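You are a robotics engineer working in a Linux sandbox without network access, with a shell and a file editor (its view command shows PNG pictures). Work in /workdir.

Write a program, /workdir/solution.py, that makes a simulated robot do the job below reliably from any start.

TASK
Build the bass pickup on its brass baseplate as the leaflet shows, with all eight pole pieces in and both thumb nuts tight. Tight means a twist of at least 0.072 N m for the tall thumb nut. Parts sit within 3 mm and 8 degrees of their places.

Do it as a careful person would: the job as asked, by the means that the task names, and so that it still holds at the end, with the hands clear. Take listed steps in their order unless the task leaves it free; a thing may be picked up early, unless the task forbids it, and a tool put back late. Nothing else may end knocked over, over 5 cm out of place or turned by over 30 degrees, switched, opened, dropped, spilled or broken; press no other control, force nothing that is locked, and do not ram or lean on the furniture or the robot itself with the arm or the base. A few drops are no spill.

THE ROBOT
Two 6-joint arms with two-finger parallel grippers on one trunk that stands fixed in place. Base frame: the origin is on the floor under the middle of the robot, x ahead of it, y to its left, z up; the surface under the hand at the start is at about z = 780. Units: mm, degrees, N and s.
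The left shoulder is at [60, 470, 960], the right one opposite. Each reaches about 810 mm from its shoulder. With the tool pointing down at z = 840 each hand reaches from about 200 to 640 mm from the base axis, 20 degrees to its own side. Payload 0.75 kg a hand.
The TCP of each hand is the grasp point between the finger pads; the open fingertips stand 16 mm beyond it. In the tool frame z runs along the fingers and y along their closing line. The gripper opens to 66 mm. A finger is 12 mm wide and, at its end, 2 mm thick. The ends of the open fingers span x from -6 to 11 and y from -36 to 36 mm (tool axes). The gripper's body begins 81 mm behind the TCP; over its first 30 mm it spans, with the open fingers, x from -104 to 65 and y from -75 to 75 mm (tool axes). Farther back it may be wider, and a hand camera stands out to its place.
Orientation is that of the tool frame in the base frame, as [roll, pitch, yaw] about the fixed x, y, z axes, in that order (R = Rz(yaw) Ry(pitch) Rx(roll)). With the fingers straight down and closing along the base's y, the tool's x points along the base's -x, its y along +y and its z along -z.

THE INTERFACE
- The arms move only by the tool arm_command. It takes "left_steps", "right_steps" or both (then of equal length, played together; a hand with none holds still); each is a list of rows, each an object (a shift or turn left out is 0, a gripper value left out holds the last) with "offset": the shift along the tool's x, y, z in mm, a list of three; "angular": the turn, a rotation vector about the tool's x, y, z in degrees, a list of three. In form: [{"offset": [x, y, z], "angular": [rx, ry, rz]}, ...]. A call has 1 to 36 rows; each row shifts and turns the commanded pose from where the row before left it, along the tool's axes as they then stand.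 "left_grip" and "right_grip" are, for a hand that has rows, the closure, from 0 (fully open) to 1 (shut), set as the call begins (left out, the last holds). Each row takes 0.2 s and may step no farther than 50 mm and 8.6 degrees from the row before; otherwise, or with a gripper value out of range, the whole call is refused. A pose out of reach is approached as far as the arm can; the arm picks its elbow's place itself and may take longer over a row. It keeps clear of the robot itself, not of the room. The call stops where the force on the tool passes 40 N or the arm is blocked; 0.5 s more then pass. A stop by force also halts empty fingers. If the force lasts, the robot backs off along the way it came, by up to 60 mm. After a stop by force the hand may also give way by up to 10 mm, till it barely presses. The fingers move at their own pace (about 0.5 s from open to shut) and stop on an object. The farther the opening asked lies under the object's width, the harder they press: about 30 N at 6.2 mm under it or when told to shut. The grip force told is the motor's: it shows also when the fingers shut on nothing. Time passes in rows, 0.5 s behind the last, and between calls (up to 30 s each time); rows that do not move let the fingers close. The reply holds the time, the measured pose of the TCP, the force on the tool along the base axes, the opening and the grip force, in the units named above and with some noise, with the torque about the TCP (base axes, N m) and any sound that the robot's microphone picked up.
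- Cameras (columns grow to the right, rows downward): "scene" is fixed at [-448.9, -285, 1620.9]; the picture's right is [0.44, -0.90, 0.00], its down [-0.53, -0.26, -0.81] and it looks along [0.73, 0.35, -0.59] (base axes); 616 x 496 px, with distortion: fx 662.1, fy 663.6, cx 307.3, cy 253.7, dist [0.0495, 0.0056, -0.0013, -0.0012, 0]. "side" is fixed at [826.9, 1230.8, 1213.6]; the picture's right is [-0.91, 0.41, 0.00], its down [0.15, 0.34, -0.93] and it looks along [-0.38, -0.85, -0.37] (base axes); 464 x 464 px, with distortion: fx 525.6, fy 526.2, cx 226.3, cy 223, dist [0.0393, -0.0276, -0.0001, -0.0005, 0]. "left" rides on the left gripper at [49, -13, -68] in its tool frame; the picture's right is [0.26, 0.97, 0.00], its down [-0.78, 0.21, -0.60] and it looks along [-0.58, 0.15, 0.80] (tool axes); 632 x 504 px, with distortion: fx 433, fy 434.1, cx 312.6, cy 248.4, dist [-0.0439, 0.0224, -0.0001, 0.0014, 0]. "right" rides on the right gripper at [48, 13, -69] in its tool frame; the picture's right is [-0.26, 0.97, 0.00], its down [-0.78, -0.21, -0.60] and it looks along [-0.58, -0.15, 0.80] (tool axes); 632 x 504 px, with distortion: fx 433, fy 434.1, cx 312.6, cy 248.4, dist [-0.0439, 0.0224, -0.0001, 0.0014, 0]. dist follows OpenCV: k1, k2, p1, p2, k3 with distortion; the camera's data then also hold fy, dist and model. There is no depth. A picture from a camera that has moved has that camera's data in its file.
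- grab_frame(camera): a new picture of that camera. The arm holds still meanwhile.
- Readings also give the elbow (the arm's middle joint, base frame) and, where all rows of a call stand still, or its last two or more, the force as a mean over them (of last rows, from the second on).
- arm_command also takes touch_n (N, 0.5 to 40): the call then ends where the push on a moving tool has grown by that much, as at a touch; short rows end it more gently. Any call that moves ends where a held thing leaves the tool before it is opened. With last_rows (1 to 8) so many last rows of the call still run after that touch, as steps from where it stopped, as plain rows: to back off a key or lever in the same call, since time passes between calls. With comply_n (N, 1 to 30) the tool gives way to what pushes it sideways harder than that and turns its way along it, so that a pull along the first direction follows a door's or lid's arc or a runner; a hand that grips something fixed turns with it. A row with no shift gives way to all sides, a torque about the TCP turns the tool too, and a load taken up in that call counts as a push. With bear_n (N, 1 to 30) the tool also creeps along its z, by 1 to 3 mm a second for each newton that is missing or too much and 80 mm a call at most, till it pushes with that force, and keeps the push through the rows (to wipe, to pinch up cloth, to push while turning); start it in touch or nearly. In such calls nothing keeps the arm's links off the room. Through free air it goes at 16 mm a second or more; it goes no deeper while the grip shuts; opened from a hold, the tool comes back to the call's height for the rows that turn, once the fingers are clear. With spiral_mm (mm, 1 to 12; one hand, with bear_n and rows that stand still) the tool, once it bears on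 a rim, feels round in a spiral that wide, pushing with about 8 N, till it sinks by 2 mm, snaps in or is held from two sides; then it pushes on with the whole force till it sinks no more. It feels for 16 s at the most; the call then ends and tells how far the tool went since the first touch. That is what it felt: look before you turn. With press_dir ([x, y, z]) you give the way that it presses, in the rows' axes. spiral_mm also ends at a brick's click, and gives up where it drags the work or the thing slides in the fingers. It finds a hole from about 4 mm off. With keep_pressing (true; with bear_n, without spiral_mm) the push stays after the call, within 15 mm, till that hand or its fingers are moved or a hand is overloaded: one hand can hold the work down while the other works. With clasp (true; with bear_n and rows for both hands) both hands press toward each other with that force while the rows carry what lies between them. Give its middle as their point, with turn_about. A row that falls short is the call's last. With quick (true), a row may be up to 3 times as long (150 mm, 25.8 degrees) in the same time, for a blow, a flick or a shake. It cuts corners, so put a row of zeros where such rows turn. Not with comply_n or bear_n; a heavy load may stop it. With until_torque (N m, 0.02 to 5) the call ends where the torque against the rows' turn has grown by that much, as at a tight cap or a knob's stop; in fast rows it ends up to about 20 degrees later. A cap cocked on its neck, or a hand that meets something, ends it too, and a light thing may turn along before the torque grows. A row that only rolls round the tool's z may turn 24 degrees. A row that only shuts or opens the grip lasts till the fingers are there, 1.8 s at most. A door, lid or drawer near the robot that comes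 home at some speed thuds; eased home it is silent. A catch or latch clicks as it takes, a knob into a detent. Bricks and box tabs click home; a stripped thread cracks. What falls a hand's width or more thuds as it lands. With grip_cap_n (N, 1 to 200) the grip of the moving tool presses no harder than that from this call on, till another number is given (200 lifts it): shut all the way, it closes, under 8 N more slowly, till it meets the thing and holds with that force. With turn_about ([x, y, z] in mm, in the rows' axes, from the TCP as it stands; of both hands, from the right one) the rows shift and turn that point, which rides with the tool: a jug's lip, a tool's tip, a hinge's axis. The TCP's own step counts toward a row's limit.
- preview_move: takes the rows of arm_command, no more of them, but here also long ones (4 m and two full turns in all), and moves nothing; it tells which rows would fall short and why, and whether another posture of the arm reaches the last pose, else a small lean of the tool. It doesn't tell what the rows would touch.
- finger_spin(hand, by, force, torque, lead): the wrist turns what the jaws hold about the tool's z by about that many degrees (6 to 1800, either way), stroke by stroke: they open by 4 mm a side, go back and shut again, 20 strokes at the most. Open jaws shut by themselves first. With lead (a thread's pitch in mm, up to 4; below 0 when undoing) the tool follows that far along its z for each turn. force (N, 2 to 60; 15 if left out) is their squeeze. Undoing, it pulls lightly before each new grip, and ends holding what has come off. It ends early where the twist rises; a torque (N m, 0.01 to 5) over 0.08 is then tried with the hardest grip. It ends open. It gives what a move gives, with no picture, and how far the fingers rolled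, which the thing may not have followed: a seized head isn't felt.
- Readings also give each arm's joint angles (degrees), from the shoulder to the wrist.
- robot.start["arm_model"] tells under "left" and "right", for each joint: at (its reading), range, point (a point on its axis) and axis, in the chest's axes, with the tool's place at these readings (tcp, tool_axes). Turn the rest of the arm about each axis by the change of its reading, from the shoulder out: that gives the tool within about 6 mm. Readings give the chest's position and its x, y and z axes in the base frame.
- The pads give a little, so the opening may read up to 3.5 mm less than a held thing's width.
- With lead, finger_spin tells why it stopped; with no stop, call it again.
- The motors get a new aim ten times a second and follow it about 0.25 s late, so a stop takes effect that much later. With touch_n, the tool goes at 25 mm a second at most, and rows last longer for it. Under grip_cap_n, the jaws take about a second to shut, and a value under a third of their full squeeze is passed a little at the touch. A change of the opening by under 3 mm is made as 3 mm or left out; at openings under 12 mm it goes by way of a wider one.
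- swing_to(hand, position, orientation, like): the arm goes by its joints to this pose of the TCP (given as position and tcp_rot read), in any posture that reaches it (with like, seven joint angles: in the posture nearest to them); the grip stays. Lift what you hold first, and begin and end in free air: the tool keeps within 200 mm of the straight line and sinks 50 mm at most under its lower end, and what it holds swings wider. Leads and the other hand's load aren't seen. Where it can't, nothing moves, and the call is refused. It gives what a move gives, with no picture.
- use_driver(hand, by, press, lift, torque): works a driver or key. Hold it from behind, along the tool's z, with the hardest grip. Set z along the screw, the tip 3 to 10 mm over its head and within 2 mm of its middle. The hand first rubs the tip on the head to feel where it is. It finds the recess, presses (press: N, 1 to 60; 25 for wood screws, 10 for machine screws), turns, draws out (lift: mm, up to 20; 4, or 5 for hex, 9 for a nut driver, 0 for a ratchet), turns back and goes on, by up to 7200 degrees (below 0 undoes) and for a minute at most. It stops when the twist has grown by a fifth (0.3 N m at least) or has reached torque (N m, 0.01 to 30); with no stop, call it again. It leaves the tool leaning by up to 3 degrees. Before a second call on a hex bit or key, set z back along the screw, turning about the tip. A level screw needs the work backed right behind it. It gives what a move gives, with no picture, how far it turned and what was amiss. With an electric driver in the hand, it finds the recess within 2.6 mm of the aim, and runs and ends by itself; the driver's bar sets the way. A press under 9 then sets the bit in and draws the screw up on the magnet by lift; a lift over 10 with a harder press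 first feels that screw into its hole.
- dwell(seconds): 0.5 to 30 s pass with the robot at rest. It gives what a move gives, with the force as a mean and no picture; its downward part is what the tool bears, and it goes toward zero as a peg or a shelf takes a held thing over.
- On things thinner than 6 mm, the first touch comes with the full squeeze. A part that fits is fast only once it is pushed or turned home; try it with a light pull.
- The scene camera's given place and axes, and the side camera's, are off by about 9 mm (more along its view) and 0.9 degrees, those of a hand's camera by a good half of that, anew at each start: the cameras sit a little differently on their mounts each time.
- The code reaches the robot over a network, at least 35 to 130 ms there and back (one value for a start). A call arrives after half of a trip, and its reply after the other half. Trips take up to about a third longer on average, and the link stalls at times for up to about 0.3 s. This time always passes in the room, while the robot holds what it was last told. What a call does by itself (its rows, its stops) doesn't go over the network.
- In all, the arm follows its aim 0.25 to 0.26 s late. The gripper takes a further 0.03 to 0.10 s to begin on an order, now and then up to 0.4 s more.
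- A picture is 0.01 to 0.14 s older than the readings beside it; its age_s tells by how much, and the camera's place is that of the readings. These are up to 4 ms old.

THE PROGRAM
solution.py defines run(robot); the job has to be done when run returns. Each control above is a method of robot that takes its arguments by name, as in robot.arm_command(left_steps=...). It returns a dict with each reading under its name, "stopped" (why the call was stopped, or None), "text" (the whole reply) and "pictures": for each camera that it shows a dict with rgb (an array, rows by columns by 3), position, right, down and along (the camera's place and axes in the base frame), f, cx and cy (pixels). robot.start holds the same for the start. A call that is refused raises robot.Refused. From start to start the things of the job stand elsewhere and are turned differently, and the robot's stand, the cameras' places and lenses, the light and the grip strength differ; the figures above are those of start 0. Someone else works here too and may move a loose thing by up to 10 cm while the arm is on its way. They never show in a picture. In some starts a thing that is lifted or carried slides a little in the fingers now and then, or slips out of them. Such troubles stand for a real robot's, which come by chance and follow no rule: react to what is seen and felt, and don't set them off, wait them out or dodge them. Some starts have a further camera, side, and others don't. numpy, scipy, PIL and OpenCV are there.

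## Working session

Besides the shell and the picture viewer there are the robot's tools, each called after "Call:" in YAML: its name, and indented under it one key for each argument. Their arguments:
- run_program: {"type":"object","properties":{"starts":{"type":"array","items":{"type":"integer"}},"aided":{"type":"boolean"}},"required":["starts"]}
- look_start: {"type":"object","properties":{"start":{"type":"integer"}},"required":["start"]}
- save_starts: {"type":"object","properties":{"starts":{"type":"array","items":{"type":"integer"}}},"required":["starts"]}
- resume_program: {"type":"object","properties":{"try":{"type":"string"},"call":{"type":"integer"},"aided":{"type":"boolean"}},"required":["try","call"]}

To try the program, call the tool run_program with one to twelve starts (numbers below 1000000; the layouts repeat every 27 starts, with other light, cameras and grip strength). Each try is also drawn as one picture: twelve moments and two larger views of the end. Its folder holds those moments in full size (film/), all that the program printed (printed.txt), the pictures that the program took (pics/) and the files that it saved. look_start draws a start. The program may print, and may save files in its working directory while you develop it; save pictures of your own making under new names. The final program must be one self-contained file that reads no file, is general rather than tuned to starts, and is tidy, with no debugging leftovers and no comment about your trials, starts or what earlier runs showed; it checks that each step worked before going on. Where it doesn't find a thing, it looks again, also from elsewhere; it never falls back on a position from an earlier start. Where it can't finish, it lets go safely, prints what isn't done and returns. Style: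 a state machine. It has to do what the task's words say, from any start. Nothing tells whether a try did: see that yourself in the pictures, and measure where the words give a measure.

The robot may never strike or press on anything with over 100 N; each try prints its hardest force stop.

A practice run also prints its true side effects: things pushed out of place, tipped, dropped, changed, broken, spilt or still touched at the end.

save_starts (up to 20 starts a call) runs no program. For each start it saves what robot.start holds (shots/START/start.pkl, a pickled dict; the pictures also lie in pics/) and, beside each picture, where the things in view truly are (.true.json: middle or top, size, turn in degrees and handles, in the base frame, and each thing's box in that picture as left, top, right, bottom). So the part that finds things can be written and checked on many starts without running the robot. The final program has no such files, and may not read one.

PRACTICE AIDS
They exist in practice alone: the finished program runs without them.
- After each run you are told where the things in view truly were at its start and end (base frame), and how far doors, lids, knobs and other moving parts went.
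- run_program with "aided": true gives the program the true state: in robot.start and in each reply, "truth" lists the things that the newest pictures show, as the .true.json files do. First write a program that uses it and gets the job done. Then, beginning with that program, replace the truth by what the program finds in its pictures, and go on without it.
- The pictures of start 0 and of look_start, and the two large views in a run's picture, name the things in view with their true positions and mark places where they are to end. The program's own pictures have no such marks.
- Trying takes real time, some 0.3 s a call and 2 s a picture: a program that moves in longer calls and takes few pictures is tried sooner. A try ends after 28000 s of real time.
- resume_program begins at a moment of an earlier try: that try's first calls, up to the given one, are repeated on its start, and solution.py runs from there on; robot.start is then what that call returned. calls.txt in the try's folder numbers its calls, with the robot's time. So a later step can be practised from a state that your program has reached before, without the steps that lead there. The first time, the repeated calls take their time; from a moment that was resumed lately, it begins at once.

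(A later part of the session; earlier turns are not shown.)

```bash
cd /workdir; cat src/3_vision.py src/4_arm.py
```

```text
# ---------------------------------------------------------------- pictures

BINS = 12


class Trace:
    """Edge samples as one picture shows them: points, pixels, and normals that point outward."""

    def __init__(self, points, pixels, normals, tones, lengths):
        self.points, self.pixels, self.normals, self.tones, self.lengths = points, pixels, normals, tones, lengths

    def __len__(self):
        return len(self.points)

    def bins(self, count=BINS, period=np.pi):
        return np.round(np.arctan2(self.normals[:, 1], self.normals[:, 0]) * count / period).astype(int) % count


class View:
    """A picture, the pose T of its camera, and the fingers in front of it."""

    def __init__(self, picture):
        self.rgb = np.asarray(picture["rgb"])[..., :3]
        self.focal = np.array([picture["f"], picture.get("fy", picture["f"])])
        self.centre = np.array([picture["cx"], picture["cy"]])
        self.lens = np.array(picture.get("dist", np.zeros(5)), float)
        axes = np.array([picture[name] for name in ("right", "down", "along")]).T
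        self.T = pose(Rotation.from_matrix(axes).as_matrix(), picture["position"])
        self.image = cv2.GaussianBlur(self.rgb.astype(np.float32), (0, 0), 0.6)
        self.fingers, self.mount = [], np.eye(4)

    @property
    def eye(self):
        return self.T[:3, 3]

    def depth(self, points):
        return (points - self.eye) @ self.T[:3, 2]

    def project(self, points):
        q = (points - self.eye) @ self.T[:3, :3]
        x, y = (np.clip(q[..., k] / np.maximum(q[..., 2], 1e-3), -1.5, 1.5) for k in (0, 1))
        k1, k2, p1, p2, k3 = self.lens
        r = x * x + y * y
        gain = 1 + r * (k1 + r * (k2 + r * k3))
        bent = [x * gain + 2 * p1 * x * y + p2 * (r + 2 * x * x), y * gain + p1 * (r + 2 * y * y) + 2 * p2 * x * y]
        return np.stack(bent, -1) * self.focal + self.centre

    def within(self, pixels, border=4):
        return ((pixels > border) & (pixels < np.array(self.rgb.shape[1::-1]) - 1 - border)).all(-1)

    def sees(self, points, others=(), margin=0.7):
        """Which points are in the picture and hidden neither by a finger nor by the (shape, pose) pairs."""
        seen = self.within(self.project(points)) & (self.depth(points) > 10)
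        tool = self.T @ inverse(self.mount)
        for hulls, T, grown in [(self.fingers, tool, margin)] + [(s.hulls, T, -0.3) for s, T in others]:
            back = inverse(T)
            eye, local = carry(back, self.eye[None])[0], carry(back, points)
            for hull in hulls:
                seen[seen] = ~hull.hides(eye, local[seen], grown)
        return seen

    def trace(self, shape, T, others=(), exact=True, margin=0.7):
        rows = shape.table[shape.table[:, 17] >= exact]
        rows = rows[self.sees(carry(T, rows[:, :3]), others, margin)]
        rows = rows[shape.showing(rows, carry(inverse(T), self.eye[None])[0])]
        points = carry(T, rows[:, :3])
        pixels = self.project(points)
        along = unit(self.project(points + 0.1 * rows[:, 3:6] @ T[:3, :3].T) - pixels)
        side = rows[:, 9:12] - rows[:, 6:9] * (rows[:, 9:12] * rows[:, 6:9]).sum(1, keepdims=True) / \
            (rows[:, 6:9] ** 2).sum(1, keepdims=True)
        outward = self.project(points + 0.1 * unit(side) @ T[:3, :3].T) - pixels
        normals = along[:, ::-1] * [-1, 1]
        normals *= np.where((normals * outward).sum(1) < 0, -1, 1)[:, None]
        return Trace(points, pixels, normals, rows[:, 12:15], rows[:, 15])

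    def nearest_edges(self, trace, reach):
        """For each sample, how far along its normal the picture has an edge (nan: none within reach)."""
        steps = np.arange(-reach - 1, reach + 1.1, 0.5)
        profile = 0
        for aside in (-1, 0, 1):
            start = trace.pixels + aside * trace.normals[:, ::-1] * [-1, 1]
            grid = (start[:, None] + steps[:, None] * trace.normals[:, None]).astype(np.float32)
            profile = profile + cv2.remap(self.image, grid[..., 0], grid[..., 1], cv2.INTER_CUBIC,
                                          borderMode=cv2.BORDER_REPLICATE) / 3
        slope = profile[:, 2:] - profile[:, :-2]
        power = np.where(trace.tones.any(1)[:, None], (slope * trace.tones[:, None]).sum(2), np.sqrt((slope ** 2).mean(2)))
        before, here, after, steps = power[:, :-2], power[:, 1:-1], power[:, 2:], steps[2:-2]
        merit = np.where((here >= before) & (here > after) & (here > 3), np.sqrt(np.abs(here)) * np.exp(-(steps / reach) ** 2), 0)
        best = (np.arange(len(merit)), merit.argmax(1))
        bend = np.minimum(before[best] - 2 * here[best] + after[best], -1e-6)
        return np.where(merit[best] > 0, steps[best[1]] + 0.25 * (before[best] - after[best]) / bend, np.nan)

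    def leverage(self, trace, pivot):
        """Pixels along each normal for a step of the thing: mm along and degrees about the axes."""
        slope = np.stack([((self.project(trace.points + 0.01 * e) - trace.pixels) * trace.normals).sum(1) for e in (X, Y, Z)], 1) * 100
        return np.c_[slope, np.radians(np.cross(trace.points - pivot, slope))]

    def thin_edges(self):
        """For each pixel on an edge the bin of the edge's direction, and -1 elsewhere."""
        level = 16 * np.sqrt(cv2.GaussianBlur(self.image, (0, 0), 0.6) + 8)
        gx, gy = cv2.Scharr(level, -1, 1, 0) / 32, cv2.Scharr(level, -1, 0, 1) / 32
        direction = 0.5 * np.arctan2(2 * (gx * gy).mean(2), (gx * gx - gy * gy).mean(2))
        size = np.sqrt((gx * gx + gy * gy).mean(2))
        v, u = np.indices(size.shape, np.float32)
        peak = size > 1.8 + 2.5 * np.percentile(size, 30)
        for sign in (-1, 1):
            peak &= size >= cv2.remap(size, u + sign * np.cos(direction), v + sign * np.sin(direction), cv2.INTER_LINEAR)
        return np.where(peak, np.round(direction * BINS / np.pi) % BINS, -1).astype(np.int8)

    def silhouette(self, hulls, T, grown):
        """The pixels that solids at a pose cover, grown by so many pixels."""
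        mask = np.zeros(self.rgb.shape[:2], np.uint8)
        for hull in hulls:
            corners = carry(T, hull.corners)
            corners = np.linspace(corners, corners[np.argmax(self.depth(corners))], 8).reshape(-1, 3)
            corners = corners[self.depth(corners) > 10]
            if len(corners) > 2:
                cv2.fillConvexPoly(mask, cv2.convexHull(np.round(self.project(corners)).astype(np.int32)), 1)
        return cv2.dilate(mask, np.ones((2 * grown + 1,) * 2)) > 0


class Fit:
    """A measured pose, what the pictures tell about it, and how many samples met an edge."""

    def __init__(self, T, information, seen, met):
        self.T, self.information, self.seen, self.met = T, information, seen, met
        self.share = met / max(seen, 1)
        self.merit = met - 0.5 * seen


def fit_pose(views, shape, T, prior, reaches, others=(), expected=None, pivot=None, margin=0.7):
    """Moves a shape until its edges lie on those of the pictures.

    prior is the information about the step from the expected pose, taken about the pivot.
    """
    expected = T if expected is None else expected
    handle = np.eye(4) if pivot is None else inverse(expected) @ shift(*pivot)
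    for reach in reaches:
        levers, misses, seen = [np.zeros((0, 6))], [np.zeros(0)], 0
        for view in views:
            trace = view.trace(shape, T, others, margin=margin)
            if len(trace):
                miss = view.nearest_edges(trace, reach)
                found = np.isfinite(miss)
                levers.append(view.leverage(trace, (T @ handle)[:3, 3])[found])
                misses.append(miss[found])
                seen += len(trace)
        levers, misses = np.vstack(levers), np.concatenate(misses)
        pull, step, noise = prior @ difference(T @ handle, expected @ handle), np.zeros(6), max(reach / 3, 0.6)
        for scale in (2.0, 1.0, 0.7, 0.7):
            weights = 1 / (1 + ((misses - levers @ step) / (scale * noise)) ** 2) / noise ** 2
            information = levers.T @ (levers * weights[:, None])
            step = np.linalg.solve(information + prior, levers.T @ (weights * misses) + pull)
        T = nudge(T @ handle, step) @ inverse(handle)
    return Fit(T, information, seen, int((np.abs(misses - levers @ step) < 1.0).sum()))


def bench_guesses(view, span):
    """Poses of the bench that bring its outline onto the borders between blue and wood."""
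    image, trace = view.image, view.trace(BENCH, np.eye(4))
    if len(trace) < 30:
        return []
    warmth = cv2.GaussianBlur(np.clip(warm(image) / 0.06, -1, 1), (0, 0), 1.5)[::2, ::2]
    gx, gy = cv2.Sobel(warmth, -1, 1, 0), cv2.Sobel(warmth, -1, 0, 1)
    size, pad = np.hypot(gx, gy) + 1e-6, span // 2 + 40
    votes = [np.maximum((gx * np.cos(a) + gy * np.sin(a)) / size, 0) ** 8 * np.minimum(size / 2.5, 1)
             for a in np.arange(24, dtype=np.float32) * np.pi / 12]
    votes = [np.pad(cv2.GaussianBlur(cv2.dilate(v, np.ones((3, 3))), (0, 0), 1), pad) for v in votes]
    bins = (trace.bins(24, 2 * np.pi) + np.where(trace.tones[:, 0] < 0, 12, 0)) % 24
    middle, matches = trace.pixels.mean(0), []
    for roll in (-6, -3, 0, 3, 6):
        for scale in (0.9, 0.95, 1, 1.05, 1.1):
            pixels = (trace.pixels - middle) @ turn(Z, roll)[:2, :2].T * scale + middle
            total = np.zeros((span + 1, span + 1), np.float32)
            for (u, v), b in zip(np.round(pixels / 2).astype(int) + pad - span // 2, bins):
                total += votes[b][v:v + span + 1, u:u + span + 1]
            best = np.unravel_index(total.argmax(), total.shape)
            matches.append((total[best], pixels + 2 * (np.array(best[::-1]) - span // 2)))
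    guesses = []
    for _, pixels in sorted(matches, key=lambda m: -m[0])[:6]:
        T = shift(*view.eye)
        for _ in range(3):
            points = carry(T @ shift(*-view.eye), trace.points)
            now = view.project(points)
            levers = np.vstack([view.leverage(Trace(points, now, np.tile(n, (len(now), 1)), None, None), T[:3, 3]) for n in np.eye(2)])
            damping = spread(T, 12.0, 4.0) * 500
            pull = damping @ difference(T, shift(*view.eye))
            T = nudge(T, np.linalg.solve(levers.T @ levers + damping, levers.T @ (pixels - now).T.ravel() + pull))
        guesses.append(T @ shift(*-view.eye))
    return guesses


def warm(image):
    """Below zero on the blue board, above it on wood and brass."""
    return (image[..., 0] - image[..., 2]) / (image.sum(-1) + 20)


def find_bench(views):
    """Roughly where the baseplate is in the base frame, from the pattern of blue and wood."""
    cell, reach = 5, np.array([150, 300])
    plane = np.stack(np.meshgrid(*[np.arange(-r, r + 1, cell) for r in reach], indexing="ij"), -1)
    pattern = np.where(inside(BOARD, plane) & ~inside(FRAME, plane) & ~inside(BLOCK, plane), -1, 1).astype(np.float32)
    used = (plane[..., 0] < 115).astype(np.float32)
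    corner = np.array([240, -340]) - reach
    x, y = np.meshgrid(np.arange(corner[0], 800, cell), np.arange(corner[1], 760, cell), indexing="ij")
    points, total = np.stack([x, y, np.full(x.shape, BOARD_Z)], -1), 0
    for view in views:
        pixels = view.project(points).astype(np.float32)
        colour = cv2.remap(cv2.GaussianBlur(view.image, (0, 0), 1), pixels[..., 0], pixels[..., 1], cv2.INTER_LINEAR)
        valid = (view.within(pixels) & (view.depth(points) > 50) & (colour.max(-1) > 60)).astype(np.float32)
        value = np.clip(warm(colour), -0.15, 0.25) * valid

        def summed(a, b):
            return cv2.matchTemplate(a, b, cv2.TM_CCORR)

        n = summed(valid, used) + 1
        mean_value, mean_pattern = summed(value, used) / n, summed(valid, pattern * used) / n
        joint = summed(value, pattern * used) / n - mean_value * mean_pattern
        variances = np.maximum(summed(value ** 2, used) / n - mean_value ** 2, 1e-3) * np.maximum(1 - mean_pattern ** 2, 0.3)
        total = total + cv2.GaussianBlur(np.maximum(joint, 0) ** 2 / variances * np.sqrt(n / used.sum()), (0, 0), 2)
    best = np.unravel_index(total.argmax(), total.shape)
    return np.r_[corner + reach + cell * np.array(best), 0.0], total[best]


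# ---------------------------------------------------------------- arms

ELBOW, FOREARM, TOOL = np.array([59.55, 0.0, 300.0]), 300.0, 199.7
LOWEST, HIGHEST = np.array([-150, -95, 27, -165, 12, -170]), np.array([150, 66, 170, 165, 121, 170])
DOWN = np.diag([-1.0, 1.0, -1.0])

# The joints' softness: masses (kg) at elbow, wrist and tool; degrees of sag and of play, fixed and per N m.
MASSES = np.array([0.819, 0.828, 0.343])
SAG, PLAY, PLAY_UNDER_LOAD = np.array([[0, 0.165, 0.11, 1.1, 0.85, 0], [0.2, 0, 0, 0.13, 0.17, 0.17], [0, 0.115, 0.11, 0, 0, 0]])

# What calibration finds, and how large it usually is: the joints' zeros, the place of the
# shoulder relative to the bench, the place of the camera on the hand.
ERROR_SIZES = np.array([0.7, 0.7, 0.7, 2, 2, 2, 20, 20, 4, 0.4, 0.4, 0.7, 3.5, 3.5, 3.5, 0.8, 0.8, 0.8])
UNMODELLED = np.diag(np.repeat([0.25, 0.06], 3) ** 2)

# The least that waist, shoulder and elbow must turn (degrees per mm of a run-up) for friction to hold steady.
LEAST_RATES = np.array([0.028, 0.03, 0.07])
STILL = np.zeros(6)


def links(q):
    """Elbow, wrist and tool pose in the shoulder's frame."""
    upper = turn(Z, q[..., 0]) @ turn(Y, q[..., 1])
    fore = upper @ turn(Y, q[..., 2] - 90)
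    hand = fore @ turn(X, q[..., 3]) @ turn(Y, q[..., 4]) @ turn(X, q[..., 5]) @ turn(Y, 90)
    elbow = upper @ ELBOW
    wrist = elbow + FOREARM * fore[..., 0]
    return elbow, wrist, pose(hand, wrist + TOOL * hand[..., 2])


def forward(q):
    return links(q)[2]


def backward(T):
    """Joint angles for tool poses in the shoulder's frame, elbow up; nan where there are none."""
    x, y, z = np.moveaxis(T[..., :3, 3] - TOOL * T[..., :3, 2], -1, 0)
    upper, bend, span = np.linalg.norm(ELBOW), np.arctan2(ELBOW[0], ELBOW[2]), np.sqrt(x * x + y * y + z * z)
    with np.errstate(invalid="ignore"):
        rise = np.arctan2(z, np.hypot(x, y)) + np.arccos((upper ** 2 + span ** 2 - FOREARM ** 2) / (2 * upper * span))
        fold = np.arccos((span ** 2 - upper ** 2 - FOREARM ** 2) / (2 * upper * FOREARM))
    waist, shoulder, elbow = np.degrees([np.arctan2(y, x), np.pi / 2 - rise - bend, fold + bend])
    M = turn(Y, 90 - shoulder - elbow) @ turn(Z, -waist) @ T[..., :3, :3] @ turn(Y, -90)
    wrist = np.degrees([np.arctan2(M[..., 1, 0], -M[..., 2, 0]), np.arccos(np.clip(M[..., 0, 0], -1, 1)),
                        np.arctan2(M[..., 0, 1], M[..., 0, 2])])
    return np.stack([waist, shoulder, elbow, *wrist], -1)


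def within_limits(q, margin=0.0):
    return ((q >= LOWEST + margin) & (q <= HIGHEST - margin)).all(-1)


def line(A, B, n):
    """n poses evenly spaced from A to B."""
    return np.array([nudge(A, part * difference(A, B)) for part in np.linspace(0, 1, n)])


def slopes(poses, x):
    """How the poses made by a function of x change with each element of x."""
    here = poses(x)
    return np.stack([difference(here, poses(x + step)) for step in 1e-3 * np.eye(len(x))], -1) * 1e3


def lag(q, ways):
    """How far weight and friction leave the joints from their commands when they move these ways (1, 0 or -1)."""
    elbow, wrist, tool = links(np.vstack([q, q + 0.01 * np.eye(6)]))
    energy = np.c_[elbow[:, 2], wrist[:, 2], tool[:, 2, 3]] @ MASSES * 9.81e-3
    torque = (energy[0] - energy[1:]) / np.radians(0.01)
    return SAG * torque - ways * (PLAY + PLAY_UNDER_LOAD * np.abs(torque))


class Arm:
    """One arm: its calibration against the bench, and moves that allow for its joints' friction."""

    def __init__(self, robot, hand, origin):
        self.robot, self.hand = robot, hand
        self.side = {"left": -1, "right": 1}[hand]
        self.signs = np.array([self.side, 1, 1, self.side, 1, self.side])
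        self.shoulder = shift(60, -470 * self.side, 960)
        self.anchor, self.engaged = shift(*-origin) @ self.shoulder, np.eye(3)
        along = unit(np.array([-48, -12.8 * self.side, 66.8]))
        right = unit(np.cross(along, Z))
        self.nominal_mount = pose(np.c_[right, np.cross(along, right), along], (48, 12.8 * self.side, -69.1))
        self.errors, self.covariance, self.sightings = np.zeros(18), np.diag(ERROR_SIZES ** 2), []
        self.trim, self.first_view = np.eye(4), View(robot.start["pictures"][hand])
        self.read(robot.start)
        self.lose_aim()

    def read(self, reply):
        """Takes the joint angles from a reply, refined by the tool pose that it tells."""
        def reading(name):
            return np.array(reply[f"{self.hand}_{name}"], float)

        q = reading("joint angles")[[0, 1, 3, 4, 5, 6]] * self.signs
        told = pose(Rotation.from_euler("xyz", reading("tcp_rot"), degrees=True).as_matrix(), reading("position"))
        weights = np.repeat([0.3, 0.9], 3)
        system = np.vstack([slopes(forward, q) * weights[:, None], np.eye(6)])
        miss = np.r_[difference(self.shoulder @ forward(q), told) * weights, np.zeros(6)]
        self.q = q + np.linalg.lstsq(system, miss, rcond=None)[0]
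        self.gap, self.reply = float(reading("finger_gap")), reply

    # Where the arm truly is.

    def base(self, errors=None):
        errors = self.errors if errors is None else errors
        return nudge(self.anchor, errors[6:12])

    @property
    def mount(self):
        return nudge(self.nominal_mount, self.errors[12:])

    def tool(self, q=None):
        return self.trim @ self.base() @ forward((self.q if q is None else q) + self.errors[:6])

    def joints(self, T):
        return backward(inverse(self.trim @ self.base()) @ T) - self.errors[:6]

    def cameras(self, q, errors):
        """Poses of the camera in the bench frame or, where q is nan, on the tool."""
        tools = self.base(errors) @ forward(np.nan_to_num(q) + errors[:6])
        return np.where(np.isnan(q[..., :1, None]), np.eye(4), tools) @ nudge(self.nominal_mount, errors[12:])

    def doubt(self, q, slack):
        """Covariance of the camera's pose, if the board may have slid by about slack."""
        J = slopes(lambda errors: self.cameras(q, errors), self.errors)
        slid = slack * slopes(lambda x: nudge(np.eye(4), x * [1, 1, 0, 0, 0, 0.15]) @ self.cameras(q, self.errors), np.zeros(6))
        return J @ self.covariance @ J.T + slid @ slid.T + UNMODELLED

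    def calibrate(self):
        q, seen, weights = map(np.array, zip(*self.sightings))
        prior = np.diag(ERROR_SIZES ** -2.0)
        for damping in (1e-4, 0.01, 0.05):
            miss, J = difference(self.cameras(q, self.errors), seen), slopes(lambda e: self.cameras(q, e), self.errors)
            trust = 1 / (1 + damping * np.einsum("ni,nij,nj->n", miss, weights, miss))
            weighted = np.swapaxes(J, 1, 2) @ weights * trust[:, None, None]
            self.covariance = np.linalg.inv(prior + (weighted @ J).sum(0))
            self.errors = self.errors + self.covariance @ ((weighted @ miss[..., None]).sum(0)[:, 0] - prior @ self.errors)

    def locate(self, view, shape, others=(), slack=0.0):
        """Sets a view's pose from the calibration and a fixed shape that it shows; gives the sighting, if any."""
        view.T, view.mount, doubt = self.cameras(view.q, self.errors), self.mount, self.doubt(view.q, slack)
        margin = 1 + 2 * np.sqrt(self.covariance.diagonal()[12:15].max())
        trace = view.trace(shape, np.eye(4), others, margin=margin)
        view.share = 0
        if len(trace) < 20:
            return None
        levers = view.leverage(trace, view.eye)
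        reach = 3 * np.sqrt(((levers @ doubt) * levers).sum(1).mean())
        guesses = [np.eye(4)] + (bench_guesses(view, 2 * int(min(reach, 100) / 2 + 5)) if reach > 9 and shape is BENCH else [])
        reaches = [r for r in (16, 10, 6) if r < 1.5 * reach] + [4, 2.5, 2]
        prior = np.linalg.inv(doubt)
        fit = max((fit_pose([view], shape, T, prior, reaches, others, np.eye(4), view.eye, margin) for T in guesses),
                  key=lambda f: f.merit)
        view.share = fit.met / (fit.seen + 5)
        if fit.share < 0.5 or fit.met < 20:
            return None
        expected, view.T = view.T, inverse(fit.T) @ view.T
        information = fit.information + 1e-3 * prior
        alone = nudge(view.T, np.linalg.solve(information, prior @ difference(expected, view.T)))
        return view.q, alone, np.linalg.inv(np.linalg.inv(information) + UNMODELLED)

    def foresee(self, q):
        """A view with the pose that the camera would have at these joint angles, the fingers open."""
        view = copy.copy(self.first_view)
        view.T, view.mount, view.fingers = self.cameras(q, self.errors), self.mount, OPEN_FINGERS
        return view

    def picture(self):
        view = View(self.robot.grab_frame(camera=self.hand)["pictures"][self.hand])
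        view.q, view.arm, view.fingers = self.q, self, finger_hulls(self.gap)
        return view

    def learn(self, view, sighting):
        """Improves the calibration by a sighting, and trims it to agree with this latest view."""
        if sighting:
            self.sightings.append(sighting)
            self.calibrate()
        view.mount, self.trim = self.mount, view.T @ inverse(self.cameras(self.q, self.errors))
        note("view", view, sighting is not None)  #dev

    def slide(self, motion):
        """Allows for a motion of the room relative to the board."""
        self.anchor = motion @ self.anchor
        self.sightings = [(q, seen if np.isnan(q[0]) else motion @ seen, weight) for q, seen, weight in self.sightings]

    def find_fingers(self, views):
        """Learns where the camera is on the hand from pictures that all show the open fingers."""
        view = copy.copy(views[0])
        view.image = np.percentile([v.image for v in views], 70, axis=0).astype(np.float32)
        view.q, view.fingers = np.full(6, np.nan), []
        sighting = self.locate(view, finger_shape(FULL_GAP))
        if sighting:
            self.sightings.append(sighting)
            self.calibrate()
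        return sighting is not None

    # Moves. The aim is the commanded pose in the shoulder's frame; it is only guessed after a stop or a push.

    def lose_aim(self):
        self.aim, self.guessed = forward(self.q), True

    def take_aim(self):
        """If the aim is only guessed, tells the arm to stay where it is. This is done in free air."""
        if self.guessed:
            self.aim = forward(self.q - lag(self.q, STILL))
            T = self.shoulder @ self.aim
            self.read(self.robot.swing_to(hand=self.hand, position=T[:3, 3].tolist(),
                                          orientation=Rotation.from_matrix(T[:3, :3]).as_euler("xyz", degrees=True).tolist(),
                                          like=np.insert(backward(self.aim) * self.signs, 2, 0).tolist()))
            self.guessed = False

    def steps_to(self, aims):
        """The rows that lead through commanded poses, one for each or more where they lie far apart."""
        reached, steps = self.aim, []
        for aim in aims:
            step = difference(reached, aim)
            for goal in line(reached, aim, int(max(np.linalg.norm(step[:3]) / 48, np.linalg.norm(step[3:]) / 8.4)) + 2)[1:]:
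                step = difference(np.eye(4), inverse(reached) @ goal)
                steps.append(np.r_[step[:3].round(1), step[3:].round(2)])
                reached = reached @ nudge(np.eye(4), steps[-1])
        return steps

    def play(self, steps, gap=None, **options):
        """Plays rows. Tells whether they all ran."""
        if gap is not None:
            options[f"{self.hand}_grip"] = float(np.clip(1 - gap / FULL_GAP, 0, 1))
        for some in (steps[first:first + 36] for first in range(0, len(steps), 36)):
            rows = [{"offset": step[:3].tolist(), "angular": step[3:].tolist()} for step in some]
            self.read(self.robot.arm_command(**{f"{self.hand}_steps": rows}, **options))
            if self.reply["stopped"] or "bear_n" in options:
                self.lose_aim()
                return not self.reply["stopped"]
            for step in some:
                self.aim = self.aim @ nudge(np.eye(4), step)
        note("sent", self)  #dev
        return True

    def send(self, aims, **options):
        if not self.play(self.steps_to(aims), **options):
            raise Setback(f"the {self.hand} arm was stopped: {self.reply['stopped']}")

    def follow(self, path, pace=40.0, **options):
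        """Goes through closely spaced joint angles at about pace mm a row, easing in and out."""
        behind = np.nan_to_num(self.q - backward(self.aim))
        poses = forward(path)
        steps = difference(poses[:-1], poses[1:])
        lengths = np.maximum(np.linalg.norm(steps[:, :3], axis=1) / pace, np.linalg.norm(steps[:, 3:], axis=1) / min(7.8, pace / 2))
        gone = np.r_[0, np.cumsum(lengths + 1e-6)]
        strides = np.r_[0.5, np.ones(int(np.ceil(max(gone[-1] - 1.3, 0)))), 0.55, 0.25]
        knots = np.stack([np.interp(np.cumsum(strides) / strides.sum() * gone[-1], gone, column) for column in path.T], 1)
        ways, before, commands = np.zeros(6), self.q, []
        for knot in knots:
            moving = np.abs(knot - before) > 0.03
            ways, before = np.where(moving, np.sign(knot - before), ways), np.where(moving, knot, before)
            if not commands:
                commands.append(self.q - 0.8 * lag(self.q, ways) - 0.2 * behind)
            commands.append(knot - lag(knot, ways))
        self.send(forward(np.array(commands)), **options)
        note("move", self, path[-1], ways, pace)  #dev

    def through(self, poses, pace=12.0, **options):
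        """Goes from pose to pose in straight lines."""
        corners = [self.tool(), *poses]
        path = self.joints(np.vstack([corners[:1]] + [line(a, b, 7)[1:] for a, b in zip(corners, corners[1:])]))
        if not np.isfinite(path).all():
            raise Setback(f"the {self.hand} arm cannot reach along its way")
        self.follow(path, pace, **options)

    def glide(self, shifts):
        """Shifts the aim by each of these vectors (bench axes, from where it is) without turning it."""
        self.send(pose(self.aim[:3, :3], self.aim[:3, 3] + np.array(shifts) @ self.base()[:3, :3]))

    def misses(self, T, points):
        """From where points of the tool are to where they are at pose T."""
        return carry(T, points) - carry(self.tool(), points)

    def engage(self, T, way, side):
        """Chooses which way the big joints are to turn on a run-up along way, and gives its slanted direction."""
        q = self.joints(T)
        levers = self.base()[:3, :3] @ (links(q + 0.01 * np.eye(6)[:3])[1] - links(q)[1]).T * 100
        signs = np.array(list(itertools.product((-1, 1), repeat=3)))
        leads = (signs * np.maximum(signs * np.linalg.solve(levers, way), LEAST_RATES)) @ levers.T
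        leads /= np.maximum(leads @ way, 0.1)[:, None]
        best = (np.linalg.norm(leads - way, axis=1) + 0.3 * (leads - way) @ unit(side)).argmin()
        self.engaged = levers * signs[best]
        return leads[best]

    def advance(self, T, way, points=PINCH[None]):
        """Makes and gives a short step along way to pose T, in which no big joint has to turn back."""
        weights = np.eye(3) - 0.6 * np.outer(way, way)
        step = self.engaged @ nnls(weights @ self.engaged, weights @ self.misses(T, points).mean(0))[0]
        self.glide([step])
        return step

    def home(self, T, way, tolerance, side, points=PINCH[None], tries=4):
        """Brings points of the tool to where they are at pose T, coming along way and, if free to, a little from side.

        The joints follow small corrections only while they keep turning the same way, so these are
        made during a run-up. That is repeated if it ends too far off.
        """
        if not within_limits(self.joints(T), -2):
            raise Setback(f"the {self.hand} arm cannot reach its goal")
        self.take_aim()
        lead, handle, bias = self.engage(T, way, side), shift(*points.mean(0)), np.zeros(6)
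        for attempt in range(tries):
            stages = [shift(*-back * lead) @ T for back in (21, 14, 7.5, 4.5, 2, 0)]
            self.through([nudge(stage @ handle, bias) @ inverse(handle) for stage in stages[:3]], 9)
            bias += 0.7 * difference(self.tool() @ handle, stages[2] @ handle)
            for stage in stages[3:]:
                self.advance(stage, way, points)
            off = np.linalg.norm(np.cross(self.misses(T, points), way), axis=1).max()
            note("home", self, T, way, points, lead, off)  #dev
            if off < tolerance * (1 + attempt / 4):
                break

    def rise(self, height, way=Z):
        self.through([shift(*height * way) @ self.tool()])

    def feel(self, width):
        """Presses down and feels round for a hole."""
        self.play([STILL, STILL], bear_n=6, spiral_mm=width, press_dir=(-self.tool()[2, :3]).round(3).tolist())

    def grip(self, gap):
        self.send([self.aim], gap=gap)

    def roll(self, degrees, pace, gap, aims=(), **options):
        """Sets the jaws, moves to the aims and rolls the tool about its axis at pace degrees a row."""
        n = int(np.ceil(abs(degrees) / pace))
        return self.play([STILL, *self.steps_to(aims), *[np.eye(6)[5] * round(degrees / n, 2)] * n], gap, **options)
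```

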